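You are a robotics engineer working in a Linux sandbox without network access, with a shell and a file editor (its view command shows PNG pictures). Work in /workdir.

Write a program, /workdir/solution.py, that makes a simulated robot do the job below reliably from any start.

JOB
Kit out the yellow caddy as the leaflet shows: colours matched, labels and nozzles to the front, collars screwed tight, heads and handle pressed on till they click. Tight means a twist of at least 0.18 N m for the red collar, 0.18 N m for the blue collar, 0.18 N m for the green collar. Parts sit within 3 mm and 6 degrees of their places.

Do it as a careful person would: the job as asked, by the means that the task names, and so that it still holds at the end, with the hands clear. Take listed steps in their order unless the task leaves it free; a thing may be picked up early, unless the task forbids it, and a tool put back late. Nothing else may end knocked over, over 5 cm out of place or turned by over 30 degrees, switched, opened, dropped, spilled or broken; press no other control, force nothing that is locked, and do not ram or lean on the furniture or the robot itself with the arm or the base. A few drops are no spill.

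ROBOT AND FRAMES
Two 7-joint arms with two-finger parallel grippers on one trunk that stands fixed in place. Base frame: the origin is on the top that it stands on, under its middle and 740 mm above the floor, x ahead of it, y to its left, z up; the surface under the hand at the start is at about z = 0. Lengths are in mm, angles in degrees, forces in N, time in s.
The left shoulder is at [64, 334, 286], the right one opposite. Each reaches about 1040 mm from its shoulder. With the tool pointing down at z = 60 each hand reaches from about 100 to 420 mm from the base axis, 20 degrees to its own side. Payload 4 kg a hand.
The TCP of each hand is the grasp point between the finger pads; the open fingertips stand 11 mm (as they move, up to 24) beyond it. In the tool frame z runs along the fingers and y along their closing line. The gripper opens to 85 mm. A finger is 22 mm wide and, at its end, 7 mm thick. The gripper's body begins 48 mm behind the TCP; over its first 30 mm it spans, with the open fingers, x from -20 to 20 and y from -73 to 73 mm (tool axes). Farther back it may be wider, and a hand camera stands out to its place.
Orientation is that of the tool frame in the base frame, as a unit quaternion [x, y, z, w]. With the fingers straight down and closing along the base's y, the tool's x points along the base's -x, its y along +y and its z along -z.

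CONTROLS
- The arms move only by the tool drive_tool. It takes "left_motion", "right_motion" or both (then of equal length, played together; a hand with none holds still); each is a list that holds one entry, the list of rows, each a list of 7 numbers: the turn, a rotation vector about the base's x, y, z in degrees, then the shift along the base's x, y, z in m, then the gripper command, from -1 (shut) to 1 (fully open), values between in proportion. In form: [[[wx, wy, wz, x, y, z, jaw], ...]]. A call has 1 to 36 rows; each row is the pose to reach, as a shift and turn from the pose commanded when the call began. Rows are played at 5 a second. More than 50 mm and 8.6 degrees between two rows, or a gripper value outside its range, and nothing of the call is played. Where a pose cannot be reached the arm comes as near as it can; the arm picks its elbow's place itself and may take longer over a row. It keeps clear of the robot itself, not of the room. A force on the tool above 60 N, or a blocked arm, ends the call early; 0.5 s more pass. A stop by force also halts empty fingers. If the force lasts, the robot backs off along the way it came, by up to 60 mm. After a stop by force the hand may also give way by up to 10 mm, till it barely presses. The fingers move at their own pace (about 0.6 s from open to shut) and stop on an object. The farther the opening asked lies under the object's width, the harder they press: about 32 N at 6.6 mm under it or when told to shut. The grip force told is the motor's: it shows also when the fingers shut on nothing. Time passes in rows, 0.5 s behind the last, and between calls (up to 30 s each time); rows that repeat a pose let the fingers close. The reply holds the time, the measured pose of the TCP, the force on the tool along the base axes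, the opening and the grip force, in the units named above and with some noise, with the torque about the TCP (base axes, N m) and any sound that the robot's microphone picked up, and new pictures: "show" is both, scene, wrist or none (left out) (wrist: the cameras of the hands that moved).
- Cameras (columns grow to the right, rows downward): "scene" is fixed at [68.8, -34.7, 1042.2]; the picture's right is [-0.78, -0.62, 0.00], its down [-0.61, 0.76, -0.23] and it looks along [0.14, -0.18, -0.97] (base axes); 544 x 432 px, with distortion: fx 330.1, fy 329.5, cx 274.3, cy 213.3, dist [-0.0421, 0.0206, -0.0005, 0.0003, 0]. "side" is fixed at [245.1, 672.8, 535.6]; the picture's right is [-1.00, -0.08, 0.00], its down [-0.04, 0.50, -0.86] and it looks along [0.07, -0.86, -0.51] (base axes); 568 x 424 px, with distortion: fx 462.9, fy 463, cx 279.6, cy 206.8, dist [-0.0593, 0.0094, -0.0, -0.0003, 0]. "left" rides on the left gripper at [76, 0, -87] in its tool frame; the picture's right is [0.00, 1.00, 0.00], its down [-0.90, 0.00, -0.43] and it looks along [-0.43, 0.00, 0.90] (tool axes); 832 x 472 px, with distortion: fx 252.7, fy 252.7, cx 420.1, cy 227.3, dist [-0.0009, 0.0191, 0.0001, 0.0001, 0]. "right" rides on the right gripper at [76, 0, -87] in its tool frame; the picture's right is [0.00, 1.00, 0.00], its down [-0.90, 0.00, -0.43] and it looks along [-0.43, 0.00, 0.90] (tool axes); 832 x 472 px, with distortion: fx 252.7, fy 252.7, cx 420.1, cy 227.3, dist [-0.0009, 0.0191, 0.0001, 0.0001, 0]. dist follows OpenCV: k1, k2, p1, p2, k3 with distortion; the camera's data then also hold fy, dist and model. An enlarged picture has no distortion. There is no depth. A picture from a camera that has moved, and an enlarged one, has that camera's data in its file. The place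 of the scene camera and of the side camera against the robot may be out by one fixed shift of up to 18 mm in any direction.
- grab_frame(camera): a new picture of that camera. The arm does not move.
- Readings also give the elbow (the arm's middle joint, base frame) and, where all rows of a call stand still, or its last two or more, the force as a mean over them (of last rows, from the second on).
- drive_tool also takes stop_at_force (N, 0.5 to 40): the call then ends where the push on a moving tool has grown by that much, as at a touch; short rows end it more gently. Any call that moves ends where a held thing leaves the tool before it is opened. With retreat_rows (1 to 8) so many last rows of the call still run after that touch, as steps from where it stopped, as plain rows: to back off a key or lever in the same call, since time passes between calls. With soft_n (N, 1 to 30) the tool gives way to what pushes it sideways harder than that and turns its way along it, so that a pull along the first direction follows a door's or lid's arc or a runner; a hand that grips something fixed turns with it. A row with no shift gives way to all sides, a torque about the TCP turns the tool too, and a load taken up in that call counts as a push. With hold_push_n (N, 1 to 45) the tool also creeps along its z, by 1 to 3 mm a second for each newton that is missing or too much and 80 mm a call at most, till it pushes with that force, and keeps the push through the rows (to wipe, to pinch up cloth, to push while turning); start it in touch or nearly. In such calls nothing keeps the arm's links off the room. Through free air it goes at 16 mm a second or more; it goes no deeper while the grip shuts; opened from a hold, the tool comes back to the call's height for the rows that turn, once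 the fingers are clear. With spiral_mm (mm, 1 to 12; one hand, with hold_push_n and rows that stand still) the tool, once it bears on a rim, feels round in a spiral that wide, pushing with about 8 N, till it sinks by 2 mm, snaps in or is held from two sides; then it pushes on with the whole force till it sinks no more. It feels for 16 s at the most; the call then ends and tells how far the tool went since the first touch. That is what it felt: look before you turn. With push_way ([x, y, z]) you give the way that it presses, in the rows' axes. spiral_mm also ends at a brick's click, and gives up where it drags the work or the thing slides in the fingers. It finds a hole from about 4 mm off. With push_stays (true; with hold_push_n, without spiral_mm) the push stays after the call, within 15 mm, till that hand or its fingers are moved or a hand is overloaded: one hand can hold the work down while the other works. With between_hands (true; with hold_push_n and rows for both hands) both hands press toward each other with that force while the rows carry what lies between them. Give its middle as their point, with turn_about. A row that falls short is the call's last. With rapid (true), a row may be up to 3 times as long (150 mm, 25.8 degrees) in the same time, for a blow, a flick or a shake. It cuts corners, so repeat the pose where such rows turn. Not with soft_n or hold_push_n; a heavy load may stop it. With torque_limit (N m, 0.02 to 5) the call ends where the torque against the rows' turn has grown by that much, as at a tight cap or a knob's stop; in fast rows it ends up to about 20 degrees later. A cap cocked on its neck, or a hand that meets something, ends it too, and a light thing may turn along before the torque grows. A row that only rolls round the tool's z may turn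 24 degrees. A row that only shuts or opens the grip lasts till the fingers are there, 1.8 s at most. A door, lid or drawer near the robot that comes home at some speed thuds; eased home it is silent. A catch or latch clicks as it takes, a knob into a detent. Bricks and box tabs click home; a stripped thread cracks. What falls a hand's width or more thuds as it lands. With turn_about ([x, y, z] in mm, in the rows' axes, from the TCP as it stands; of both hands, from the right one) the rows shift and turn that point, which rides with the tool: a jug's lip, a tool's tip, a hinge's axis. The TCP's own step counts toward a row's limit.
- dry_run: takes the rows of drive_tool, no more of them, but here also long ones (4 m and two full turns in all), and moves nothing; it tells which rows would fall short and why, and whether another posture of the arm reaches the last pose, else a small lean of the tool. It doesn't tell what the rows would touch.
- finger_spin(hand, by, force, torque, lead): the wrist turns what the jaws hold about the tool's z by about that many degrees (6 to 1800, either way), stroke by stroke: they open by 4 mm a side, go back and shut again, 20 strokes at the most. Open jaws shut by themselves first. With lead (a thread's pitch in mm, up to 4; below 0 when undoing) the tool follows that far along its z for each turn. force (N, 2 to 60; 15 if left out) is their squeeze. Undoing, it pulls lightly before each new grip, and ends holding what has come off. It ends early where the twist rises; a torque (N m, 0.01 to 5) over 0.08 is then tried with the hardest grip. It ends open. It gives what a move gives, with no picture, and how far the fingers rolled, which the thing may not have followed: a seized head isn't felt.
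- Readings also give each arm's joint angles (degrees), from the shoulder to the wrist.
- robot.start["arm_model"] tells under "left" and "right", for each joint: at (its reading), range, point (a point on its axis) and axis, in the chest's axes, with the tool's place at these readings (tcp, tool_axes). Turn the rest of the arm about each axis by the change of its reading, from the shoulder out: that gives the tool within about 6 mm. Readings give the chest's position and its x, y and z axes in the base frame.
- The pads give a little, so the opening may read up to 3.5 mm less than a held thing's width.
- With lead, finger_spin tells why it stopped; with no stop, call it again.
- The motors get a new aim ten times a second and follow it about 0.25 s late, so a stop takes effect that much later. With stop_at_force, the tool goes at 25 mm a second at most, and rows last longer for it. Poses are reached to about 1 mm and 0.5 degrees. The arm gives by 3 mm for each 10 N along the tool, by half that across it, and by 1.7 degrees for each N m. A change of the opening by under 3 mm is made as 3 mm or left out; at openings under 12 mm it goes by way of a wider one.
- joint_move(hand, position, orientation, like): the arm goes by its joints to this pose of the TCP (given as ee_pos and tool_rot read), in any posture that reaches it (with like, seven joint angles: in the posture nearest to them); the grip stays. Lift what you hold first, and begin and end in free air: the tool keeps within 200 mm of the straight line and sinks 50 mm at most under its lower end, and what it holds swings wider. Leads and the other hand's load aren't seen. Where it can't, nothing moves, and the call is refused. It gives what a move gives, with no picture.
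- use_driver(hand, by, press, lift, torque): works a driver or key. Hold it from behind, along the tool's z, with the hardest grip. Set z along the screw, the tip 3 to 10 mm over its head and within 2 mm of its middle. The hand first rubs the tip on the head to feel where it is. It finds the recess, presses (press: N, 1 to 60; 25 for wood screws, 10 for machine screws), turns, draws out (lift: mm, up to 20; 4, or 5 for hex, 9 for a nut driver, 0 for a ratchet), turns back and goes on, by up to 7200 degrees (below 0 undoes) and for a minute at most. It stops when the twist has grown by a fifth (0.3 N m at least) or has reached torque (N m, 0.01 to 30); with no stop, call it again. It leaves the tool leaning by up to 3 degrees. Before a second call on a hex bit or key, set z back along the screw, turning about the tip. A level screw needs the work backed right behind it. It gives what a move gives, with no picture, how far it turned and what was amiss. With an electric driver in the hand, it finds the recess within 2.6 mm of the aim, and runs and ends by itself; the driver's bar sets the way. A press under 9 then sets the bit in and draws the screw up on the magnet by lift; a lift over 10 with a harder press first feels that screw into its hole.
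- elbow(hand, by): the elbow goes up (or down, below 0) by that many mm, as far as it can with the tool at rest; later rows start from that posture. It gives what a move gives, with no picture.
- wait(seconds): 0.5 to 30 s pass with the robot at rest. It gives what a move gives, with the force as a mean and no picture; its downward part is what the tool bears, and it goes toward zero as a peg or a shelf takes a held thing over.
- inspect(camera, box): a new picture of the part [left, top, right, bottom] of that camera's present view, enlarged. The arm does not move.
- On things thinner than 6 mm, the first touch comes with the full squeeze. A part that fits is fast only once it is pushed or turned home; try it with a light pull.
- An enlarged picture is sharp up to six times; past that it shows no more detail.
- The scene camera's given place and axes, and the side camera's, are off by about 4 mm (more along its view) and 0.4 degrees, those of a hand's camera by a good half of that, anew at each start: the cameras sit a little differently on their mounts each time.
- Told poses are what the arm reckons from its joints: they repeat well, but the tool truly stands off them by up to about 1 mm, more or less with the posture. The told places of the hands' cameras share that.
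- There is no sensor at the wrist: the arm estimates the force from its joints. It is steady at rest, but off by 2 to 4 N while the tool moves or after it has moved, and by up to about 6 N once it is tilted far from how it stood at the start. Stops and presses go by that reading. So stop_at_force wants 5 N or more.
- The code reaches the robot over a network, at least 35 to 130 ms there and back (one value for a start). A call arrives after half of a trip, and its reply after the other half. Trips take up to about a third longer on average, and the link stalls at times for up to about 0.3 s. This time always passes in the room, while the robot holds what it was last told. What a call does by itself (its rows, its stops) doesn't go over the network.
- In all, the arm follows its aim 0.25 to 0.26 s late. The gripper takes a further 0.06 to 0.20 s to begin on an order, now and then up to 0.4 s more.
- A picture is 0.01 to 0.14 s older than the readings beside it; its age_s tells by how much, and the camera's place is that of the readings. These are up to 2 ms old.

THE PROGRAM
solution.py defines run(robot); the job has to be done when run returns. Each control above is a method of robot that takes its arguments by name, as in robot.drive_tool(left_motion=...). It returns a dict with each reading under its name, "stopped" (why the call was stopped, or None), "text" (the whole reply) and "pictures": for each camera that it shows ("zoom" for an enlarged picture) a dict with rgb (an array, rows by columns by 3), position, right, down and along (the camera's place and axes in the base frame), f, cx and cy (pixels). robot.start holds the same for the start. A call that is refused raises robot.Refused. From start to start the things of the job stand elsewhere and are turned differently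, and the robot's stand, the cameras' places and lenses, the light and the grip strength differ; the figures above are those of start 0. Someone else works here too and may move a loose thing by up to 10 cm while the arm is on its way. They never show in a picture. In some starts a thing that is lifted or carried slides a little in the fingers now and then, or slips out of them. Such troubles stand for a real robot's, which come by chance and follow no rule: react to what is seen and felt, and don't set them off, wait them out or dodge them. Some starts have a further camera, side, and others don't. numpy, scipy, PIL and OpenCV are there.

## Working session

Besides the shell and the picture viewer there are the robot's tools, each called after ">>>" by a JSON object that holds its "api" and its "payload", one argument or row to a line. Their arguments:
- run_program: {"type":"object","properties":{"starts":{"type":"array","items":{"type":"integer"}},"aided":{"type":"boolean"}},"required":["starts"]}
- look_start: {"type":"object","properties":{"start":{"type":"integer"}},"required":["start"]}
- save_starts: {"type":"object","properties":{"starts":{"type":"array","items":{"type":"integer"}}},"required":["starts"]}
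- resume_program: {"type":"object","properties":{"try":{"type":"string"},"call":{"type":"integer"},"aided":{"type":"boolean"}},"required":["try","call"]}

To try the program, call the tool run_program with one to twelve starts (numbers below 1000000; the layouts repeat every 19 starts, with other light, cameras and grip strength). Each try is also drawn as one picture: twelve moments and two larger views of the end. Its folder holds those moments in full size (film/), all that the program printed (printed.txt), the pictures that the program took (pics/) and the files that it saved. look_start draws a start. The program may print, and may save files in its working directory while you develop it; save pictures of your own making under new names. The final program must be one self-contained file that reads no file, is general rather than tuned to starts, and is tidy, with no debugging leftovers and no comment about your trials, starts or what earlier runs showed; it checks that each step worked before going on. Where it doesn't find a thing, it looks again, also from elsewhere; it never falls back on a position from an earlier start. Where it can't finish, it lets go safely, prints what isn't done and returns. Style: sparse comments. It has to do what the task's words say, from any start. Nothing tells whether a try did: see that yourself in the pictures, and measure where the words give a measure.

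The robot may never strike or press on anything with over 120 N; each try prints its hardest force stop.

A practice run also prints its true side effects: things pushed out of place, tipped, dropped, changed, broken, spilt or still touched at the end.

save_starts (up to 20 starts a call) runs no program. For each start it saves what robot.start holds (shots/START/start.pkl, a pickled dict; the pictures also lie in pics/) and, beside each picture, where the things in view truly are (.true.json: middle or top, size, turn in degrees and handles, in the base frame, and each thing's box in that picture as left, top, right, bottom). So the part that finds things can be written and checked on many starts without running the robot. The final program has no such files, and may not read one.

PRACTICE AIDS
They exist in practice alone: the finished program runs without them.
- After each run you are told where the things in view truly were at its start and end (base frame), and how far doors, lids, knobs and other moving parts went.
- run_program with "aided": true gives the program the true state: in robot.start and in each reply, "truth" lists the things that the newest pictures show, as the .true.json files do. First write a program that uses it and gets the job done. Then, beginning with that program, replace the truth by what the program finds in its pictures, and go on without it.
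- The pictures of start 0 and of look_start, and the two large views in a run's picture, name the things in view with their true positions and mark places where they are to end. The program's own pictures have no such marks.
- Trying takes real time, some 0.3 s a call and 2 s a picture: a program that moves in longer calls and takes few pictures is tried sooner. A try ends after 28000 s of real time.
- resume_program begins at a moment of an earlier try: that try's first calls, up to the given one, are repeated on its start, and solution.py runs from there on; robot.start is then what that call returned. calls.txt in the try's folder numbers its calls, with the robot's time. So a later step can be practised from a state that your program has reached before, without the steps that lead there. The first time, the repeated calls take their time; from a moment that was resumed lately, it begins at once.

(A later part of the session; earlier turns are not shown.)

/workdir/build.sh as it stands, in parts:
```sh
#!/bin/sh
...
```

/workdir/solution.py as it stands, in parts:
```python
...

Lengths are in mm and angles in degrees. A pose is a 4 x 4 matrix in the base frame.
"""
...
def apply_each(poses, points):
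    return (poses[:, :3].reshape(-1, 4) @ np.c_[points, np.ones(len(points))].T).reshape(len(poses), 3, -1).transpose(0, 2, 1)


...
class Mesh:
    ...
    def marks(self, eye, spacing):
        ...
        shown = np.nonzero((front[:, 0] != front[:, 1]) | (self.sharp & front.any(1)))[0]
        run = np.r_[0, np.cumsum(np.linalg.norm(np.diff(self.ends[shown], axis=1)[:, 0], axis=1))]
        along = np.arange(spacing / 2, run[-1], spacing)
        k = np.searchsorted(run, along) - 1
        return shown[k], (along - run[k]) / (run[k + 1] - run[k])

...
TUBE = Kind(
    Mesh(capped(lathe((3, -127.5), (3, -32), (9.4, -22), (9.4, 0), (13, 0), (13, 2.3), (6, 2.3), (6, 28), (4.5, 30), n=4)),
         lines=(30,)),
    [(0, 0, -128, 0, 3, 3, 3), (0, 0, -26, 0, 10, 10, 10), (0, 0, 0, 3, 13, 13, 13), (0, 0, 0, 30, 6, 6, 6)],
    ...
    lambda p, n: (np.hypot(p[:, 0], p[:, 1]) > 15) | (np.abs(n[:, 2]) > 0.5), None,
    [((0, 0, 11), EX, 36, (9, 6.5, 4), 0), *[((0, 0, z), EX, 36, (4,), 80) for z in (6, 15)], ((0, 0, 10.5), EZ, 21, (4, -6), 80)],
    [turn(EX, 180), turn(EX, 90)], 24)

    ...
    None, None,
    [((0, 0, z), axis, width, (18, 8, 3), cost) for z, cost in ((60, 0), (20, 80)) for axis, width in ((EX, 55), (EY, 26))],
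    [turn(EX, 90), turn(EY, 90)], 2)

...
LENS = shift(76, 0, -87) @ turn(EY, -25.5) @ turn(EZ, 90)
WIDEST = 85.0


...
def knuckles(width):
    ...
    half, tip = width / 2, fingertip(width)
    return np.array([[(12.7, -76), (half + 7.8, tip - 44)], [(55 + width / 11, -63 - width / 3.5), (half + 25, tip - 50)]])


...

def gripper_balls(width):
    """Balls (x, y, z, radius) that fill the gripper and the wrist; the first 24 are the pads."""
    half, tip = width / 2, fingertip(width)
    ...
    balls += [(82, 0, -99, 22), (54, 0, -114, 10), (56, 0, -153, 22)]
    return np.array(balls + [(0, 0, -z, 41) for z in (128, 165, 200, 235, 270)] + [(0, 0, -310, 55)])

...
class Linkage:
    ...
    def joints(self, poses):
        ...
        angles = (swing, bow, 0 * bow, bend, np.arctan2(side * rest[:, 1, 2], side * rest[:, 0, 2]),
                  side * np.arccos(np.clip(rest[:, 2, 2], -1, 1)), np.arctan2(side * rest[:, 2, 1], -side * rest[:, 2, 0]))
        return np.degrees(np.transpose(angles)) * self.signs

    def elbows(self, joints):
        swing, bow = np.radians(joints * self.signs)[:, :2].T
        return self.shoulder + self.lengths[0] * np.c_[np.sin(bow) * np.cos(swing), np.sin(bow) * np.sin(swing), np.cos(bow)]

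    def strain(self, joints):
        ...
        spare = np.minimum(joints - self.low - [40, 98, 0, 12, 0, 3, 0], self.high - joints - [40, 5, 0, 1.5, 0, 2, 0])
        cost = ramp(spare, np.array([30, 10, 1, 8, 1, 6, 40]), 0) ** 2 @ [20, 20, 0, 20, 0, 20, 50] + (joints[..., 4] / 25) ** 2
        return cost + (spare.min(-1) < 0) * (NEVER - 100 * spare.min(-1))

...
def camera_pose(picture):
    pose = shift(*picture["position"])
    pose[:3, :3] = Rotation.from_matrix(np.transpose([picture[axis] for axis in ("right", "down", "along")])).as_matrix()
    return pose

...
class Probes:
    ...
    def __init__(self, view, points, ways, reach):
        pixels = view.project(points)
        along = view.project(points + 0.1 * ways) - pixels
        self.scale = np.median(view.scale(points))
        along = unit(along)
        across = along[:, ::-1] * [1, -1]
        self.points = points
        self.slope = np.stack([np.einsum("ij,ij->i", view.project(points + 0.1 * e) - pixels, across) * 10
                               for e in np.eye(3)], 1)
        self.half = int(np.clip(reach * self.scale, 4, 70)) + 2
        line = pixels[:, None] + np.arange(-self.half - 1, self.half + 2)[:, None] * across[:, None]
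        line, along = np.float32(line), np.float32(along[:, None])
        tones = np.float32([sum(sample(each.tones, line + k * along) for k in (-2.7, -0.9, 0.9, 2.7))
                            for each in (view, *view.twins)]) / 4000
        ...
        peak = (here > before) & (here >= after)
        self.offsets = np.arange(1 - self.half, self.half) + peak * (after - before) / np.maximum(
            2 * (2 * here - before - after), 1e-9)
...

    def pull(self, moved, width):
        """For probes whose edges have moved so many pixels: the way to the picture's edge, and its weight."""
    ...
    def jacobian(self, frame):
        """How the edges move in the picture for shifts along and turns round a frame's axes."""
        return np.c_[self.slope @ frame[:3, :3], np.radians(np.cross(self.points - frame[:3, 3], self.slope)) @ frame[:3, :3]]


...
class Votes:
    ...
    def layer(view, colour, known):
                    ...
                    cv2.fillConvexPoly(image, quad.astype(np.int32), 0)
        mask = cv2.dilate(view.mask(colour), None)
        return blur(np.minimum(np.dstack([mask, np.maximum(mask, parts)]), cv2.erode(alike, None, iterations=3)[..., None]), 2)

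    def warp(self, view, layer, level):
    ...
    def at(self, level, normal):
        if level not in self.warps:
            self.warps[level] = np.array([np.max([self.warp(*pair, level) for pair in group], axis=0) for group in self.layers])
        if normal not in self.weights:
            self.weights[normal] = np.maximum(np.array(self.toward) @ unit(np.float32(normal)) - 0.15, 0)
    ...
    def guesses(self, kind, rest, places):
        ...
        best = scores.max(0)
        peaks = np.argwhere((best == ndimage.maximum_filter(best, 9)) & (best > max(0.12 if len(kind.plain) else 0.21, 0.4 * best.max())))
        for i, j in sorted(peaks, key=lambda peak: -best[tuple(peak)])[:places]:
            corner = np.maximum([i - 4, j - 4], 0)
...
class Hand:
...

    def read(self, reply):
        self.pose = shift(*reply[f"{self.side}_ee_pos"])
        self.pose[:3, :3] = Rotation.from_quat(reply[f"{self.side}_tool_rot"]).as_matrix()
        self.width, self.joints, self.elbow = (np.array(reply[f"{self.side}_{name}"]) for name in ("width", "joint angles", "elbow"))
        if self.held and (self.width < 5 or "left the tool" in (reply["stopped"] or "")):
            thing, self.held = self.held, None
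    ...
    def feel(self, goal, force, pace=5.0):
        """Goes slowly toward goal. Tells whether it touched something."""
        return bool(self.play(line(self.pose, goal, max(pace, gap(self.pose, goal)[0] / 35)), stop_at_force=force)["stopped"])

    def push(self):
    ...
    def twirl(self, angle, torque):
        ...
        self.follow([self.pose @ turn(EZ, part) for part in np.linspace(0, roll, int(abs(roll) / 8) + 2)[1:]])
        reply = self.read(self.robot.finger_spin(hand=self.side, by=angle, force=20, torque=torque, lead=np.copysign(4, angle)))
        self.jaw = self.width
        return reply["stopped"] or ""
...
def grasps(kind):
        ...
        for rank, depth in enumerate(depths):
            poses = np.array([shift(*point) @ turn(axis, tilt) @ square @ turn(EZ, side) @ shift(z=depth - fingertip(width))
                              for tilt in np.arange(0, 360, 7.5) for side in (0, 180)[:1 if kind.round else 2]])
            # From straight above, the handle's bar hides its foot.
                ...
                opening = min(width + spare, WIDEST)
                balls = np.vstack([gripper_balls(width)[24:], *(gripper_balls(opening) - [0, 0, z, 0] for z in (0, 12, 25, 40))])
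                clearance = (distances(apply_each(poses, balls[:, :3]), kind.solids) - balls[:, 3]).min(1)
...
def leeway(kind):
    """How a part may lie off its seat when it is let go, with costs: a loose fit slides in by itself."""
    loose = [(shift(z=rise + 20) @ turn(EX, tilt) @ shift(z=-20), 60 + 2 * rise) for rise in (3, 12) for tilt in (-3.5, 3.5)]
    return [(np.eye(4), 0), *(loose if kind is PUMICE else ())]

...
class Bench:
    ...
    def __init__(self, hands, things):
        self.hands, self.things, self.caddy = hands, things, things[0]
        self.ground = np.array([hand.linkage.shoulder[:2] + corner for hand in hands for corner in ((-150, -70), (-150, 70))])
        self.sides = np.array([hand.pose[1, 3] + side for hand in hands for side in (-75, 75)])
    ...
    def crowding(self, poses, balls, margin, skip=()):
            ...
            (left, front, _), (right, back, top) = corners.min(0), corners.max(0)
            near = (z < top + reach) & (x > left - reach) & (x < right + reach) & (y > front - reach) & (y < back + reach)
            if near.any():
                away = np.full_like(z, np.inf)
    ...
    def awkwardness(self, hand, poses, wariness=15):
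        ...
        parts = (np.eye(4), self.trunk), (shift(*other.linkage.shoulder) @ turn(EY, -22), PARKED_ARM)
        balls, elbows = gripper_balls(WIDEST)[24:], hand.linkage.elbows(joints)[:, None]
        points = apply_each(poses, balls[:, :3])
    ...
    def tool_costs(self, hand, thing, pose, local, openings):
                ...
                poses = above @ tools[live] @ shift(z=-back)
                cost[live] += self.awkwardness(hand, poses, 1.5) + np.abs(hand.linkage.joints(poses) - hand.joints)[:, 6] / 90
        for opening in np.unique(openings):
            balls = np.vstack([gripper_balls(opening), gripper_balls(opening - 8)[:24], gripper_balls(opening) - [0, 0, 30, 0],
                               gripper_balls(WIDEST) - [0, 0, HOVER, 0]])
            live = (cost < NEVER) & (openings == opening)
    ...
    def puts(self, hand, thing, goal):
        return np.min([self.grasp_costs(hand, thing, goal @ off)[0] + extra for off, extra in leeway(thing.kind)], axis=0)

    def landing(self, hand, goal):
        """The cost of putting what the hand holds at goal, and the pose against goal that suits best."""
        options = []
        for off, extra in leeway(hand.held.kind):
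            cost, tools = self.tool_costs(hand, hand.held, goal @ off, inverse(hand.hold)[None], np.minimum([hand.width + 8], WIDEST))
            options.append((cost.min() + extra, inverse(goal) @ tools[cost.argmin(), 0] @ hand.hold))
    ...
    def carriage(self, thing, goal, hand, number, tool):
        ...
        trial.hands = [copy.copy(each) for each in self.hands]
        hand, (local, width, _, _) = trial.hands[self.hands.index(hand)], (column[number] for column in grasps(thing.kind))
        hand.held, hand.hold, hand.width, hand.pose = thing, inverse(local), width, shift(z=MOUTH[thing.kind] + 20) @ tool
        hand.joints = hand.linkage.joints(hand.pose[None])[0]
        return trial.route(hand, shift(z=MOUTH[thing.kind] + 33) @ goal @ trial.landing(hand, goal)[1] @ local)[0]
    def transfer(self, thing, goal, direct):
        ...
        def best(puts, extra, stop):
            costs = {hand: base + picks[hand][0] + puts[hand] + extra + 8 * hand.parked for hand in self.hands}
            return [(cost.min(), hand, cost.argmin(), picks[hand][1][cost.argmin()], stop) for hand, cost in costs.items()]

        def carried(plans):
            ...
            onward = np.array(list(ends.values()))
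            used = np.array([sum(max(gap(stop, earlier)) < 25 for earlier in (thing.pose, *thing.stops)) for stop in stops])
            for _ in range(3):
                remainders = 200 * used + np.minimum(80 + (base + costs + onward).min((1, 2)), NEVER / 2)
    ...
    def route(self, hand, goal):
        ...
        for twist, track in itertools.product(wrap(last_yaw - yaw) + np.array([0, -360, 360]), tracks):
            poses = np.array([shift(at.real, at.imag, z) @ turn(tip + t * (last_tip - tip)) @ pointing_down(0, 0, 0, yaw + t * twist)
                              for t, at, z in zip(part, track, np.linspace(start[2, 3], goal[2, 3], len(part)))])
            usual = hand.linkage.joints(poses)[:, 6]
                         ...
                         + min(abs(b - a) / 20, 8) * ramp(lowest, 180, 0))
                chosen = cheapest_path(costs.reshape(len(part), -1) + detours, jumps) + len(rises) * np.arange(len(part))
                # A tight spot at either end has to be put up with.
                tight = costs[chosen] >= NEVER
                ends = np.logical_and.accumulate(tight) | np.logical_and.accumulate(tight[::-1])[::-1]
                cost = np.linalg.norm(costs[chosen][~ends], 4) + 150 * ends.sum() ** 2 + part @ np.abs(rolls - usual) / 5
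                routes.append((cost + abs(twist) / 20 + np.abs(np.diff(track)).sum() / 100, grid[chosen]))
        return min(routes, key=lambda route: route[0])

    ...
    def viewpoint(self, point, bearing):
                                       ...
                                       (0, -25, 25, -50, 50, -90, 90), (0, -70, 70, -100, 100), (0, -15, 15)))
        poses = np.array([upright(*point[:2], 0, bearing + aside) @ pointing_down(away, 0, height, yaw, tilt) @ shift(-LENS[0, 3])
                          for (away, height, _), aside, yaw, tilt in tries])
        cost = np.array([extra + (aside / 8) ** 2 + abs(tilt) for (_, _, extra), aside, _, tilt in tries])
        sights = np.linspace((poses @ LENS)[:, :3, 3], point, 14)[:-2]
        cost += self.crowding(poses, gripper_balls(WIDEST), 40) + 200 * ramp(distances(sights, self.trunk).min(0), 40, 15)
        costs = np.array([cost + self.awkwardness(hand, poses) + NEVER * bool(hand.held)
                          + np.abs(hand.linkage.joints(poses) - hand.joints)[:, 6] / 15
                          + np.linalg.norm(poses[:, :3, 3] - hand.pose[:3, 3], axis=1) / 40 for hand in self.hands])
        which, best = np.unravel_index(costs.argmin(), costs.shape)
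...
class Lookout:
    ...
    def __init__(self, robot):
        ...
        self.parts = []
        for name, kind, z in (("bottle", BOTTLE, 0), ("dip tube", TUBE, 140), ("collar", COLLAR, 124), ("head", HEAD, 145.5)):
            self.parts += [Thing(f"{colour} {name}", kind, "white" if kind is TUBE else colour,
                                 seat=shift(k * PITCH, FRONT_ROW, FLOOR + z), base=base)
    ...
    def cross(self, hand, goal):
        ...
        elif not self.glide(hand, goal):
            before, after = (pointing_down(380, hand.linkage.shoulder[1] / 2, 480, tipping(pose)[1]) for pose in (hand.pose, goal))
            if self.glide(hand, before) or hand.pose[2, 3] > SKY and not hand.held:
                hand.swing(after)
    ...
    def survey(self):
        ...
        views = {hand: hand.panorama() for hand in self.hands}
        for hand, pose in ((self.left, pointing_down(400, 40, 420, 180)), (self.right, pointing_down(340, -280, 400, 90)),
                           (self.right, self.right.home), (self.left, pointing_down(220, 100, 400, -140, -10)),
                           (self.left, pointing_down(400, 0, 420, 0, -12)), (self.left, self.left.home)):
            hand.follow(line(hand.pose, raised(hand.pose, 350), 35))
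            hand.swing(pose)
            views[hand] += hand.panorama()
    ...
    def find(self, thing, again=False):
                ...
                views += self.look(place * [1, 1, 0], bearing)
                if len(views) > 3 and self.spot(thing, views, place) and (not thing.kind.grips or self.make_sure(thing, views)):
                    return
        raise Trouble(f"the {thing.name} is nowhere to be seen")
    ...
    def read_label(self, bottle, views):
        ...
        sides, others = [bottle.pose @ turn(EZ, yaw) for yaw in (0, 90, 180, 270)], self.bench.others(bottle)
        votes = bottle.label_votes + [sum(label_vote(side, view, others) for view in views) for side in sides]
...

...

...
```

```bash
cd /workdir; cat > /tmp/e.py <<'E'
from ed import *
F('00')
R('''    return (poses[:, :3].reshape(-1, 4) @ np.c_[points, np.ones(len(points))].T).reshape(len(poses), 3, -1).transpose(0, 2, 1)
''','''    rows = poses[:, :3].reshape(-1, 4) @ np.c_[points, np.ones(len(points))].T
    return rows.reshape(len(poses), 3, -1).transpose(0, 2, 1)
''')
R('''Lengths are in mm''','''The hand cameras find each part by its colour and fit a model of it to the edges in their pictures. A planner
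picks the hand, the grasp and the way by cost. Each part is measured in the fingers and again in its seat.

Lengths are in mm''')
F('15')
R('''    Mesh(capped(lathe((3, -127.5), (3, -32), (9.4, -22), (9.4, 0), (13, 0), (13, 2.3), (6, 2.3), (6, 28), (4.5, 30), n=4)),
         lines=(30,)),''','''    Mesh(capped(lathe((3, -127.5), (3, -32), (9.4, -22), (9.4, 0), (13, 0), (13, 2.3), (6, 2.3), (6, 28), (4.5, 30),
                      n=4)), lines=(30,)),''')
R('''for z in (6, 15)], ((0, 0, 10.5)''','''for z in (6, 15)],
     ((0, 0, 10.5)''')
R('''(18, 8, 3), cost) for z''','''(18, 8, 3), cost)
     for z''')
R('''(half + 7.8, tip - 44)], [(55''','''(half + 7.8, tip - 44)],
                     [(55''')
F('20')
R('''-1, 1)), np.arctan2(side * rest[:, 2, 1]''','''-1, 1)),
                  np.arctan2(side * rest[:, 2, 1]''')
R('''        return self.shoulder + self.lengths[0] * np.c_[np.sin(bow) * np.cos(swing), np.sin(bow) * np.sin(swing), np.cos(bow)]
''','''        way = np.c_[np.sin(bow) * np.cos(swing), np.sin(bow) * np.sin(swing), np.cos(bow)]
        return self.shoulder + self.lengths[0] * way
''')
R(''' + (joints[..., 4] / 25) ** 2
        return cost + ''','''
        return cost + (joints[..., 4] / 25) ** 2 + ''')
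F('30')
R('''    pose = shift(*picture["position"])
    pose[:3, :3] = Rotation.from_matrix(np.transpose([picture[axis] for axis in ("right", "down", "along")])).as_matrix()
''','''    pose, axes = shift(*picture["position"]), [picture[axis] for axis in ("right", "down", "along")]
    pose[:3, :3] = Rotation.from_matrix(np.transpose(axes)).as_matrix()
''')
B('''        self.offsets = ''','''    def pull''','''        fraction = peak * (after - before) / np.maximum(2 * (2 * here - before - after), 1e-9)
        self.offsets = np.arange(1 - self.half, self.half) + fraction
        steepest = steep.max(1, keepdims=True) + 1e-9
        self.strength = peak * here ** 2 / (here ** 2 + 0.03 ** 2) * np.sqrt(here / steepest)

''')
R('''        return np.c_[self.slope @ frame[:3, :3], np.radians(np.cross(self.points - frame[:3, 3], self.slope)) @ frame[:3, :3]]
''','''        levers = np.radians(np.cross(self.points - frame[:3, 3], self.slope))
        return np.c_[self.slope @ frame[:3, :3], levers @ frame[:3, :3]]
''')
R('''        along = view.project(points + 0.1 * ways) - pixels
        self.scale = np.median(view.scale(points))
        along = unit(along)
        across = along[:, ::-1] * [1, -1]
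        self.points = points
''','''        tangent = unit(view.project(points + 0.1 * ways) - pixels)
        across = tangent[:, ::-1] * [1, -1]
        self.points, self.scale = points, np.median(view.scale(points))
''')
R("line, along = np.float32(line), np.float32(along[:, None])","lines, tangent = np.float32(lines), np.float32(tangent[:, None])")
R("        line = pixels[:, None]","        lines = pixels[:, None]")
R("line + k * along)","lines + k * tangent)")
F('10')
R('''        along = np.arange(spacing / 2, run[-1], spacing)
        k = np.searchsorted(run, along) - 1
        return shown[k], (along - run[k]) / (run[k + 1] - run[k])''','''        places = np.arange(spacing / 2, lengths[-1], spacing)
        k = np.searchsorted(lengths, places) - 1
        return shown[k], (places - lengths[k]) / (lengths[k + 1] - lengths[k])''')
R("        run = np.r_[0,","        lengths = np.r_[0,")
F('35')
R('''        mask = cv2.dilate(view.mask(colour), None)
        return blur(np.minimum(np.dstack([mask, np.maximum(mask, parts)]), cv2.erode(alike, None, iterations=3)[..., None]), 2)
''','''        mask, alike = cv2.dilate(view.mask(colour), None), cv2.erode(alike, None, iterations=3)
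        return blur(np.minimum(np.dstack([mask, np.maximum(mask, parts)]), alike[..., None]), 2)
''')
R('''axis=0) for group in self.layers])''','''axis=0)
                                          for group in self.layers])''')
R('''        peaks = np.argwhere((best == ndimage.maximum_filter(best, 9)) & (best > max(0.12 if len(kind.plain) else 0.21, 0.4 * best.max())))
''','''        least = max(0.12 if len(kind.plain) else 0.21, 0.4 * best.max())
        peaks = np.argwhere((best == ndimage.maximum_filter(best, 9)) & (best > least))
''')
F('40')
R('''        self.width, self.joints, self.elbow = (np.array(reply[f"{self.side}_{name}"]) for name in ("width", "joint angles", "elbow"))
''','''        self.width = reply[f"{self.side}_width"]
        self.joints, self.elbow = np.array(reply[f"{self.side}_joint angles"]), np.array(reply[f"{self.side}_elbow"])
''')
R('''        return bool(self.play(line(self.pose, goal, max(pace, gap(self.pose, goal)[0] / 35)), stop_at_force=force)["stopped"])
''','''        poses = line(self.pose, goal, max(pace, gap(self.pose, goal)[0] / 35))
        return bool(self.play(poses, stop_at_force=force)["stopped"])
''')
R('''        reply = self.read(self.robot.finger_spin(hand=self.side, by=angle, force=20, torque=torque, lead=np.copysign(4, angle)))
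''','''        reply = self.robot.finger_spin(hand=self.side, by=angle, force=20, torque=torque, lead=np.copysign(4, angle))
        self.read(reply)
''')
F('45')
R('''            poses = np.array([shift(*point) @ turn(axis, tilt) @ square @ turn(EZ, side) @ shift(z=depth - fingertip(width))
''','''            tool = square @ shift(z=depth - fingertip(width))
            poses = np.array([shift(*point) @ turn(axis, tilt) @ tool @ turn(EZ, side)
''')
R('''np.vstack([gripper_balls(width)[24:], *(gripper_balls(opening) - [0, 0, z, 0] for z in (0, 12, 25, 40))])''','''np.vstack([gripper_balls(width)[PADS:], *(gripper_balls(opening, z) for z in (0, 12, 25, 40))])''')
R('''            balls = np.vstack([gripper_balls(opening), gripper_balls(opening - 8)[:24], gripper_balls(opening) - [0, 0, 30, 0],
                               gripper_balls(WIDEST) - [0, 0, HOVER, 0]])''','''            balls = np.vstack([gripper_balls(opening), gripper_balls(opening - 8)[:PADS],
                               gripper_balls(opening, 30), gripper_balls(WIDEST, HOVER)])''')
R("gripper_balls(WIDEST)[24:]","gripper_balls(WIDEST)[PADS:]")
R('''60 + 2 * rise) for rise''','''60 + 2 * rise)
             for rise''')
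R('''hand.linkage.shoulder[:2] + corner for hand in hands for corner in ((-150, -70), (-150, 70))])''','''hand.linkage.shoulder[:2] + [-150, side] for hand in hands for side in (-70, 70)])''')
R('''            near = (z < top + reach) & (x > left - reach) & (x < right + reach) & (y > front - reach) & (y < back + reach)
''','''            near = (x > left - reach) & (x < right + reach) & (y > front - reach) & (y < back + reach)
            near &= z < top + reach
''')
R('''                cost[live] += self.awkwardness(hand, poses, 1.5) + np.abs(hand.linkage.joints(poses) - hand.joints)[:, 6] / 90
''','''                cost[live] += self.awkwardness(hand, poses, 1.5) + hand.rolls(poses) / 90
''')
R('''                          + np.abs(hand.linkage.joints(poses) - hand.joints)[:, 6] / 15
''','')
R("+ NEVER * bool(hand.held)\n","+ NEVER * bool(hand.held) + hand.rolls(poses) / 15\n")
R('''        return np.min([self.grasp_costs(hand, thing, goal @ off)[0] + extra for off, extra in leeway(thing.kind)], axis=0)
''','''        costs = [self.grasp_costs(hand, thing, goal @ off)[0] + extra for off, extra in leeway(thing.kind)]
        return np.min(costs, axis=0)
''')
R('''        options = []
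''','''        options, opening = [], np.minimum([hand.width + 8], WIDEST)
''')
R("inverse(hand.hold)[None], np.minimum([hand.width + 8], WIDEST))","inverse(hand.hold)[None], opening)")
R('''        hand, (local, width, _, _) = trial.hands[self.hands.index(hand)], (column[number] for column in grasps(thing.kind))
        hand.held, hand.hold, hand.width, hand.pose = thing, inverse(local), width, shift(z=MOUTH[thing.kind] + 20) @ tool
''','''        local, width, _, _ = (column[number] for column in grasps(thing.kind))
        hand = trial.hands[self.hands.index(hand)]
        hand.held, hand.hold, hand.width = thing, inverse(local), width
        hand.pose = shift(z=MOUTH[thing.kind] + 20) @ tool
''')
R('''[cost.argmin()], stop) for hand''','''[cost.argmin()], stop)
                    for hand''')
R('''            used = np.array([sum(max(gap(stop, earlier)) < 25 for earlier in (thing.pose, *thing.stops)) for stop in stops])
''','''            earlier = thing.pose, *thing.stops
            used = np.array([sum(max(gap(stop, pose)) < 25 for pose in earlier) for stop in stops])
''')
R('''@ turn(tip + t * (last_tip - tip)) @ pointing_down''','''@ turn(tip + t * (last_tip - tip))
                              @ pointing_down''')
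R('''detours, jumps) + len(rises) * np.arange(len(part))
''','''detours, jumps)
                chosen += len(rises) * np.arange(len(part))
''')
R(''' + part @ np.abs(rolls - usual) / 5
                routes.append((cost + abs(twist) / 20 + np.abs(np.diff(track)).sum() / 100, grid[chosen]))
''','''
                cost += part @ np.abs(rolls - usual) / 5 + abs(twist) / 20 + np.abs(np.diff(track)).sum() / 100
                routes.append((cost, grid[chosen]))
''')
R('''pointing_down(away, 0, height, yaw, tilt) @ shift(-LENS[0, 3])
                          for (away''','''pointing_down(away, 0, height, yaw, tilt)
                          for (away''')
R("aside, yaw, tilt in tries])\n        cost = np","aside, yaw, tilt in tries]) @ shift(-LENS[0, 3])\n        cost = np")
R('''gripper_balls(WIDEST), 40) + 200 * ramp''','''gripper_balls(WIDEST), 40)
        cost += 200 * ramp''')
F('15')
R('''def gripper_balls(width):
    """Balls (x, y, z, radius) that fill the gripper and the wrist; the first 24 are the pads."""''','''def gripper_balls(width, back=0):
    """Balls (x, y, z, radius) that fill the gripper and the wrist, drawn back so far. The first PADS fill the pads."""''')
R("+ [(0, 0, -310, 55)])","+ [(0, 0, -310, 55)]) - [0, 0, back, 0]")
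R("    return np.array(balls + [(0, 0, -z, 41) for z in (128, 165, 200, 235, 270)] + [(0, 0, -310, 55)])","    balls += [(0, 0, -z, 41) for z in (128, 165, 200, 235, 270)] + [(0, 0, -310, 55)]\n    return np.array(balls)")
R("WIDEST = 85.0\n","WIDEST, PADS = 85.0, 24\n")
F('40')
R('''    def read(self, reply):''','''    def rolls(self, poses):
        """How far the wrist has to roll to reach each pose."""
        return np.abs(self.linkage.joints(poses) - self.joints)[:, 6]

    def read(self, reply):''')
F('50')
R('''("dip tube", TUBE, 140), ("collar"''','''("dip tube", TUBE, 140),
                              ("collar"''')
R('''tipping(pose)[1]) for pose''','''tipping(pose)[1])
                             for pose''')
B('''        for hand, pose in ((self.left, pointing_down(400, 40''','''            hand.follow(line(hand.pose, raised''','''        for hand, pose in ((self.left, pointing_down(400, 40, 420, 180)),
                           (self.right, pointing_down(340, -280, 400, 90)), (self.right, self.right.home),
                           (self.left, pointing_down(220, 100, 400, -140, -10)),
                           (self.left, pointing_down(400, 0, 420, 0, -12)), (self.left, self.left.home)):
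''')
R('''                if len(views) > 3 and self.spot(thing, views, place) and (not thing.kind.grips or self.make_sure(thing, views)):
''','''                found = len(views) > 3 and self.spot(thing, views, place)
                if found and (not thing.kind.grips or self.make_sure(thing, views)):
''')
R('''            if bottle.kind is not BOTTLE or tilted(bottle) or bottle.label_votes[0] - bottle.label_votes[1:].max() > 0.6:
''','''            votes = bottle.label_votes
            if bottle.kind is not BOTTLE or tilted(bottle) or votes[0] - votes[1:].max() > 0.6:
''')
R('np.argsort(-bottle.label_votes, kind','np.argsort(-votes, kind')
F('55')
R('''@ inverse(pads) @ taken) for slide''','''@ inverse(pads) @ taken)
                 for slide''')
R("[:24, :3]","[:PADS, :3]")
R('''            match = fitted(thing.moved(goal @ upright(0, 0, height, yaw)), views, others, play, goal, (2.5, 1.5, 0.8, 0.5))
''','''            guess = thing.moved(goal @ upright(0, 0, height, yaw))
            match = fitted(guess, views, others, play, goal, (2.5, 1.5, 0.8, 0.5))
''')
R('''        score, match = first([tried(0, SEATED), *(tried(height, PROUD) for height in {0, 5, LOOSE.get(thing.kind, 0)})], 1)[0]
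''','''        proud = [tried(height, PROUD) for height in {0, 5, LOOSE.get(thing.kind, 0)}]
        score, match = first([tried(0, SEATED), *proud], 1)[0]
''')
R("for cost, place in places[:2]","for _, place in places[:2]")
E
PYTHONPATH=tools python3 /tmp/e.py; ./build.sh; awk 'length>120' solution.py; grep -n "24" solution.py | grep -E "\[:?24" ; export OMP_NUM_THREADS=1 OPENBLAS_NUM_THREADS=1; (echo 0 1 5 12 | xargs -P2 -n2 python3 dev/fake.py full | sort -n); ./build.sh dev; cat tools/odd.py
```

```text
1940 solution.py
872:        yield best_match(thing, guesses[:24], views, others, odds)
0 59s n643 el19 sag92 wall240 q3 42 [] [] l0 r0 r0 r0 r0 r0 r15 r22 l23 l0 l0 l0 l0 l0 l0 r4 l19 r13> r45 l0 l8 r23 r8
1 45s n504 el7 sag89 wall77 q3 39 [] [] r0 r0 l0 l32> r0 r0 r0 r0 r8 l0 r0 r0 r4 r4 l4 l8 l22 r15
5 26s n446 el4 sag88 wall46 q3 45 [] [] l8 r15 l15 r0 r0 r8 r0 l0 l0 r4 r4 r4 l0 r23 r0
12 30s n516 el7 sag99 wall46 q3 50 [] [] l8 l22 l53 r0 r15 l0 l0 l8 l0 r0 r4 l4 l4 l0 l15 l15
2034 solution.py
# odd.py RUN... : only the unusual lines of a log
import sys,re
for run in sys.argv[1:]:
    run=run.rstrip('/').split('/')[-1]
    L=open(f'/workdir/runs/{run}/log.txt').read().split('\n'); print('==',run,L[-2].split()[:2]); prev=''
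    for l in L:
        l=re.sub(' +',' ',l).strip().replace('[ ','[').replace('(tilt 0) ','').replace('drive_tool ','').replace('stop_at_force','feel').replace('stopped in row','')
        w=l.split(' ')
        if len(w)<3: continue
        if not w[0].isdigit(): print(l[:200]); continue
        n=int(w[0]); odd=False
        m=re.search(r'ERR \[([^\]]*)\]',l); e=[float(x) for x in m.group(1).split()] if m else [0,0,0]
        s=re.search(r'sup (\S+)',l); s=float(s.group(1)) if s else 1
        if '!!' in l or 'REFUSED' in l or 'glance True' in l or ' stop (' in l: odd=True
        if 'False' in l and 'glance' not in l and n>37 and 'done=' not in l: odd=True
        if w[2]=='spot' and n>37: odd=True
        if n>37 and (max(abs(e[0]),abs(e[1]))>2.2 or abs(e[2])>2.7 or s<0.5) and 'glance' not in l: odd=True
        if w[2]=='check_hold':
            c=[float(x) for x in re.findall(r'\[([^\]]*)\]',l)[-1].split()]
            if max(map(abs,c))>2: odd=True
        if "'feel'" in l and "'feel'" in prev: odd=True
        if "'feel': 12" in l and 'FORCE' in l or "push_n': 45" in l or 'heard' in l and 'push' not in l or 'finger_spin' in l and 'stopped' in l and 'torque asked' not in l: odd=True
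        if odd and 'kitted' not in l: print(' '.join([w[0]]+w[2:])[:175])
        if w[2] not in('route','elbow'): prev=l
```

>>> {"api": "run_program", "payload": {
  "starts": [100,101,102,103,104,105],
  "aided": false
}}

```text
start 100: the program ran to its end; ended at 1270 s after 791 calls; force stops 0; side effects: none; picture: runs/030_start100/film.png
truly, at the start (base frame, mm): cleaning caddy middle [236.0, 173.0, 29.0], turned 90.0 degrees; red-banded sprayer bottle middle [412.0, 503.0, 70.0], turned 39.0 degrees; dip tube middle [377.0, -63.0, 88.0], turned -84.0 degrees; blue-banded sprayer bottle middle [33.0, 175.0, 70.0], turned -33.0 degrees; dip tube middle [384.0, -127.0, 88.0], turned -84.0 degrees; green-banded sprayer bottle middle [389.0, 297.0, 70.0], turned 158.0 degrees; dip tube middle [391.0, -190.0, 88.0], turned -84.0 degrees; scrubbing brush middle [290.0, 455.0, 59.0], turned 170.0 degrees; pumice block middle [223.0, 417.0, 38.0], turned -105.0 degrees; red collar middle [237.0, -143.0, 19.0], turned -84.0 degrees; red trigger head middle [316.0, -199.0, 46.0], turned -84.0 degrees; blue collar middle [244.0, -207.0, 19.0], turned -84.0 degrees; blue trigger head middle [302.0, -71.0, 46.0], turned -84.0 degrees; green collar middle [226.0, -61.0, 19.0], turned 176.0 degrees; green trigger head middle [309.0, -135.0, 46.0], turned -84.0 degrees; caddy handle middle [450.0, -149.0, 125.0], turned -84.0 degrees
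truly, at the end (base frame, mm): cleaning caddy middle [236.0, 173.0, 29.0], turned 90.0 degrees; red-banded sprayer bottle middle [273.0, 81.0, 82.0], turned 88.0 degrees; dip tube middle [273.0, 266.0, 103.0], turned -46.0 degrees; blue-banded sprayer bottle middle [273.0, 173.0, 82.0], turned 90.0 degrees; dip tube middle [273.0, 174.0, 103.0], turned -42.0 degrees; green-banded sprayer bottle middle [274.0, 265.0, 82.0], turned 90.0 degrees; dip tube middle [273.0, 81.0, 103.0], turned -43.0 degrees; scrubbing brush middle [194.0, 80.0, 71.0], turned 90.0 degrees; pumice block middle [196.0, 264.0, 50.0], turned -90.0 degrees; red collar middle [273.0, 81.0, 146.0], turned -84.0 degrees; red trigger head middle [283.0, 81.0, 170.0], turned 89.0 degrees; blue collar middle [273.0, 173.0, 146.0], turned -56.0 degrees; blue trigger head middle [283.0, 174.0, 170.0], turned 89.0 degrees; green collar middle [274.0, 265.0, 146.0], turned 174.0 degrees; green trigger head middle [284.0, 266.0, 170.0], turned 91.0 degrees; caddy handle middle [194.0, 173.0, 129.0], turned -90.0 degrees
162: Setback: the red bottle slipped out
791: The caddy is kitted out.

start 101: the program ran to its end; ended at 1192 s after 710 calls; force stops 0; side effects: none; picture: runs/030_start101/film.png
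truly, at the start (base frame, mm): cleaning caddy middle [239.0, -14.0, 29.0], turned 5.0 degrees; red-banded sprayer bottle middle [311.0, 277.0, 70.0], turned -64.0 degrees; dip tube middle [317.0, -186.0, 88.0], turned -85.0 degrees; blue-banded sprayer bottle middle [367.0, 151.0, 70.0], turned 24.0 degrees; dip tube middle [323.0, -249.0, 88.0], turned -85.0 degrees; green-banded sprayer bottle middle [449.0, 365.0, 70.0], turned 126.0 degrees; dip tube middle [329.0, -313.0, 88.0], turned -85.0 degrees; scrubbing brush middle [87.0, 164.0, 59.0], turned -174.0 degrees; pumice block middle [245.0, 150.0, 38.0], turned -117.0 degrees; red collar middle [176.0, -263.0, 19.0], turned -85.0 degrees; red trigger head middle [254.0, -320.0, 46.0], turned -85.0 degrees; blue collar middle [182.0, -327.0, 19.0], turned -85.0 degrees; blue trigger head middle [242.0, -193.0, 46.0], turned -85.0 degrees; green collar middle [170.0, -199.0, 19.0], turned -85.0 degrees; green trigger head middle [248.0, -256.0, 46.0], turned -85.0 degrees; caddy handle middle [388.0, -273.0, 125.0], turned -85.0 degrees
truly, at the end (base frame, mm): cleaning caddy middle [239.0, -14.0, 29.0], turned 5.0 degrees; red-banded sprayer bottle middle [152.0, -60.0, 82.0], turned 5.0 degrees; dip tube middle [244.0, -53.0, 103.0], turned -81.0 degrees; blue-banded sprayer bottle middle [244.0, -53.0, 82.0], turned 5.0 degrees; dip tube middle [151.0, -59.0, 103.0], turned -24.0 degrees; green-banded sprayer bottle middle [335.0, -44.0, 82.0], turned 5.0 degrees; dip tube middle [335.0, -44.0, 103.0], turned -34.0 degrees; scrubbing brush middle [144.0, 19.0, 71.0], turned -178.0 degrees; pumice block middle [327.0, 37.0, 50.0], turned 6.0 degrees; red collar middle [152.0, -60.0, 146.0], turned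 -68.0 degrees; red trigger head middle [152.0, -69.0, 170.0], turned 6.0 degrees; blue collar middle [244.0, -53.0, 146.0], turned -105.0 degrees; blue trigger head middle [245.0, -62.0, 169.0], turned 6.0 degrees; green collar middle [335.0, -44.0, 146.0], turned -37.0 degrees; green trigger head middle [336.0, -54.0, 170.0], turned 5.0 degrees; caddy handle middle [236.0, 28.0, 129.0], turned 5.0 degrees
186: Setback: the red dip tube slipped out
597: Setback: the brush slipped out
710: The caddy is kitted out.

start 102: the program ran to its end; ended at 1309 s after 821 calls; force stops 0; side effects: none; picture: runs/030_start102/film.png
truly, at the start (base frame, mm): cleaning caddy middle [227.0, 53.0, 29.0], turned -86.0 degrees; red-banded sprayer bottle middle [363.0, 159.0, 70.0], turned -84.0 degrees; dip tube middle [331.0, -172.0, 88.0], turned -83.0 degrees; blue-banded sprayer bottle middle [224.0, 284.0, 70.0], turned -19.0 degrees; dip tube middle [339.0, -235.0, 88.0], turned -83.0 degrees; green-banded sprayer bottle middle [45.0, 178.0, 70.0], turned 111.0 degrees; dip tube middle [347.0, -299.0, 88.0], turned -83.0 degrees; scrubbing brush middle [404.0, 441.0, 59.0], turned -125.0 degrees; pumice block middle [171.0, 417.0, 38.0], turned 151.0 degrees; red collar middle [192.0, -254.0, 19.0], turned -83.0 degrees; red trigger head middle [272.0, -308.0, 46.0], turned -83.0 degrees; blue collar middle [200.0, -317.0, 19.0], turned -83.0 degrees; blue trigger head middle [256.0, -181.0, 46.0], turned -83.0 degrees; green collar middle [184.0, -190.0, 19.0], turned -83.0 degrees; green trigger head middle [264.0, -245.0, 46.0], turned -83.0 degrees; caddy handle middle [405.0, -257.0, 125.0], turned -83.0 degrees
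truly, at the end (base frame, mm): cleaning caddy middle [227.0, 53.0, 29.0], turned -86.0 degrees; red-banded sprayer bottle middle [184.0, 142.0, 82.0], turned -87.0 degrees; dip tube middle [188.0, 51.0, 103.0], turned 87.0 degrees; blue-banded sprayer bottle middle [189.0, 50.0, 82.0], turned -87.0 degrees; dip tube middle [184.0, 142.0, 103.0], turned 30.0 degrees; green-banded sprayer bottle middle [195.0, -41.0, 82.0], turned -87.0 degrees; dip tube middle [195.0, -40.0, 103.0], turned -25.0 degrees; scrubbing brush middle [263.0, 147.0, 71.0], turned -135.0 degrees; pumice block middle [275.0, -35.0, 50.0], turned 94.0 degrees; red collar middle [184.0, 142.0, 146.0], turned -109.0 degrees; red trigger head middle [174.0, 142.0, 169.0], turned -87.0 degrees; blue collar middle [189.0, 50.0, 146.0], turned -87.0 degrees; blue trigger head middle [179.0, 50.0, 169.0], turned -87.0 degrees; green collar middle [195.0, -41.0, 146.0], turned -112.0 degrees; green trigger head middle [185.0, -41.0, 170.0], turned -86.0 degrees; caddy handle middle [269.0, 56.0, 129.0], turned -87.0 degrees
137: Setback: the blue dip tube slipped out
821: The caddy is kitted out.

start 103: the program ran to its end; ended at 978 s after 592 calls; force stops 0; side effects: none; picture: runs/030_start103/film.png
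truly, at the start (base frame, mm): cleaning caddy middle [335.0, 8.0, 29.0], turned 177.0 degrees; red-banded sprayer bottle middle [301.0, 282.0, 70.0], turned 42.0 degrees; dip tube middle [373.0, -217.0, 88.0], turned -95.0 degrees; blue-banded sprayer bottle middle [392.0, 320.0, 70.0], turned 168.0 degrees; dip tube middle [367.0, -281.0, 88.0], turned -95.0 degrees; green-banded sprayer bottle middle [200.0, 294.0, 70.0], turned 114.0 degrees; dip tube middle [361.0, -345.0, 88.0], turned -95.0 degrees; scrubbing brush middle [112.0, 102.0, 59.0], turned 155.0 degrees; pumice block middle [247.0, 178.0, 38.0], turned 18.0 degrees; red collar middle [219.0, -267.0, 19.0], turned -95.0 degrees; red trigger head middle [285.0, -338.0, 46.0], turned -95.0 degrees; blue collar middle [213.0, -331.0, 19.0], turned -95.0 degrees; blue trigger head middle [298.0, -210.0, 46.0], turned -95.0 degrees; green collar middle [226.0, -203.0, 19.0], turned -95.0 degrees; green trigger head middle [292.0, -274.0, 46.0], turned -95.0 degrees; caddy handle middle [427.0, -317.0, 125.0], turned -95.0 degrees
truly, at the end (base frame, mm): cleaning caddy middle [335.0, 8.0, 29.0], turned 177.0 degrees; red-banded sprayer bottle middle [429.0, 41.0, 82.0], turned 177.0 degrees; dip tube middle [429.0, 41.0, 103.0], turned -64.0 degrees; blue-banded sprayer bottle middle [337.0, 47.0, 82.0], turned 178.0 degrees; dip tube middle [337.0, 46.0, 103.0], turned -50.0 degrees; green-banded sprayer bottle middle [245.0, 52.0, 82.0], turned 177.0 degrees; dip tube middle [246.0, 52.0, 103.0], turned -18.0 degrees; scrubbing brush middle [424.0, -37.0, 71.0], turned 92.0 degrees; pumice block middle [241.0, -29.0, 50.0], turned 178.0 degrees; red collar middle [429.0, 41.0, 146.0], turned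 -33.0 degrees; red trigger head middle [429.0, 51.0, 169.0], turned 178.0 degrees; blue collar middle [337.0, 47.0, 146.0], turned -71.0 degrees; blue trigger head middle [338.0, 57.0, 170.0], turned 177.0 degrees; green collar middle [245.0, 52.0, 146.0], turned -31.0 degrees; green trigger head middle [246.0, 62.0, 169.0], turned 178.0 degrees; caddy handle middle [333.0, -34.0, 129.0], turned -3.0 degrees
592: The caddy is kitted out.

start 104: the program ran to its end; ended at 1155 s after 710 calls; force stops 0; side effects: none; picture: runs/030_start104/film.png
truly, at the start (base frame, mm): cleaning caddy middle [305.0, 120.0, 29.0], turned -90.0 degrees; red-banded sprayer bottle middle [175.0, 319.0, 70.0], turned -30.0 degrees; dip tube middle [294.0, -67.0, 88.0], turned -92.0 degrees; blue-banded sprayer bottle middle [396.0, 333.0, 70.0], turned 135.0 degrees; dip tube middle [292.0, -131.0, 88.0], turned -92.0 degrees; green-banded sprayer bottle middle [303.0, 426.0, 70.0], turned 149.0 degrees; dip tube middle [290.0, -195.0, 88.0], turned -92.0 degrees; scrubbing brush middle [438.0, 497.0, 59.0], turned -73.0 degrees; pumice block middle [421.0, 227.0, 38.0], turned -87.0 degrees; red collar middle [144.0, -126.0, 19.0], turned -92.0 degrees; red trigger head middle [215.0, -193.0, 46.0], turned -92.0 degrees; blue collar middle [127.0, -192.0, 19.0], turned 70.0 degrees; blue trigger head middle [219.0, -65.0, 46.0], turned -92.0 degrees; green collar middle [146.0, -62.0, 19.0], turned -92.0 degrees; green trigger head middle [217.0, -128.0, 46.0], turned -92.0 degrees; caddy handle middle [354.0, -163.0, 125.0], turned -92.0 degrees
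truly, at the end (base frame, mm): cleaning caddy middle [305.0, 120.0, 29.0], turned -90.0 degrees; red-banded sprayer bottle middle [266.0, 212.0, 82.0], turned -90.0 degrees; dip tube middle [267.0, 212.0, 103.0], turned -71.0 degrees; blue-banded sprayer bottle middle [266.0, 121.0, 82.0], turned -91.0 degrees; dip tube middle [267.0, 121.0, 103.0], turned -70.0 degrees; green-banded sprayer bottle middle [266.0, 28.0, 82.0], turned -90.0 degrees; dip tube middle [266.0, 28.0, 103.0], turned -72.0 degrees; scrubbing brush middle [346.0, 213.0, 71.0], turned -45.0 degrees; pumice block middle [348.0, 28.0, 50.0], turned -90.0 degrees; red collar middle [266.0, 212.0, 146.0], turned 21.0 degrees; red trigger head middle [256.0, 212.0, 170.0], turned -90.0 degrees; blue collar middle [266.0, 121.0, 146.0], turned 23.0 degrees; blue trigger head middle [256.0, 121.0, 170.0], turned -91.0 degrees; green collar middle [266.0, 28.0, 146.0], turned -59.0 degrees; green trigger head middle [256.0, 28.0, 169.0], turned -90.0 degrees; caddy handle middle [347.0, 120.0, 129.0], turned -90.0 degrees
710: The caddy is kitted out.

start 105: the program ran to its end; ended at 1473 s after 911 calls; force stops 0; side effects: none; picture: runs/030_start105/film.png
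truly, at the start (base frame, mm): cleaning caddy middle [321.0, 29.0, 29.0], turned -92.0 degrees; red-banded sprayer bottle middle [321.0, 232.0, 70.0], turned 59.0 degrees; dip tube middle [364.0, -234.0, 88.0], turned -106.0 degrees; blue-banded sprayer bottle middle [415.0, 219.0, 70.0], turned -178.0 degrees; dip tube middle [346.0, -295.0, 88.0], turned -106.0 degrees; green-banded sprayer bottle middle [211.0, 248.0, 70.0], turned 110.0 degrees; dip tube middle [328.0, -357.0, 88.0], turned -106.0 degrees; scrubbing brush middle [406.0, 446.0, 59.0], turned 33.0 degrees; pumice block middle [148.0, 59.0, 38.0], turned -9.0 degrees; red collar middle [204.0, -254.0, 19.0], turned -106.0 degrees; red trigger head middle [256.0, -336.0, 46.0], turned -106.0 degrees; blue collar middle [186.0, -316.0, 19.0], turned -106.0 degrees; blue trigger head middle [291.0, -213.0, 46.0], turned -106.0 degrees; green collar middle [221.0, -193.0, 19.0], turned -106.0 degrees; green trigger head middle [273.0, -274.0, 46.0], turned -106.0 degrees; caddy handle middle [398.0, -341.0, 125.0], turned -106.0 degrees
truly, at the end (base frame, mm): cleaning caddy middle [321.0, 29.0, 29.0], turned -92.0 degrees; red-banded sprayer bottle middle [287.0, 121.0, 82.0], turned -92.0 degrees; dip tube middle [284.0, 30.0, 103.0], turned -71.0 degrees; blue-banded sprayer bottle middle [284.0, 30.0, 82.0], turned -94.0 degrees; dip tube middle [288.0, 122.0, 103.0], turned -59.0 degrees; green-banded sprayer bottle middle [281.0, -63.0, 82.0], turned -91.0 degrees; dip tube middle [280.0, -62.0, 103.0], turned -45.0 degrees; scrubbing brush middle [366.0, 121.0, 71.0], turned 61.0 degrees; pumice block middle [361.0, -64.0, 50.0], turned -91.0 degrees; red collar middle [287.0, 121.0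, 146.0], turned -87.0 degrees; red trigger head middle [278.0, 121.0, 170.0], turned -92.0 degrees; blue collar middle [284.0, 30.0, 146.0], turned -89.0 degrees; blue trigger head middle [274.0, 30.0, 169.0], turned -92.0 degrees; green collar middle [281.0, -63.0, 146.0], turned -91.0 degrees; green trigger head middle [270.0, -62.0, 169.0], turned -92.0 degrees; caddy handle middle [363.0, 27.0, 129.0], turned 88.0 degrees
144: Setback: the green bottle slipped out
799: Setback: the handle slipped out
911: The caddy is kitted out.
```

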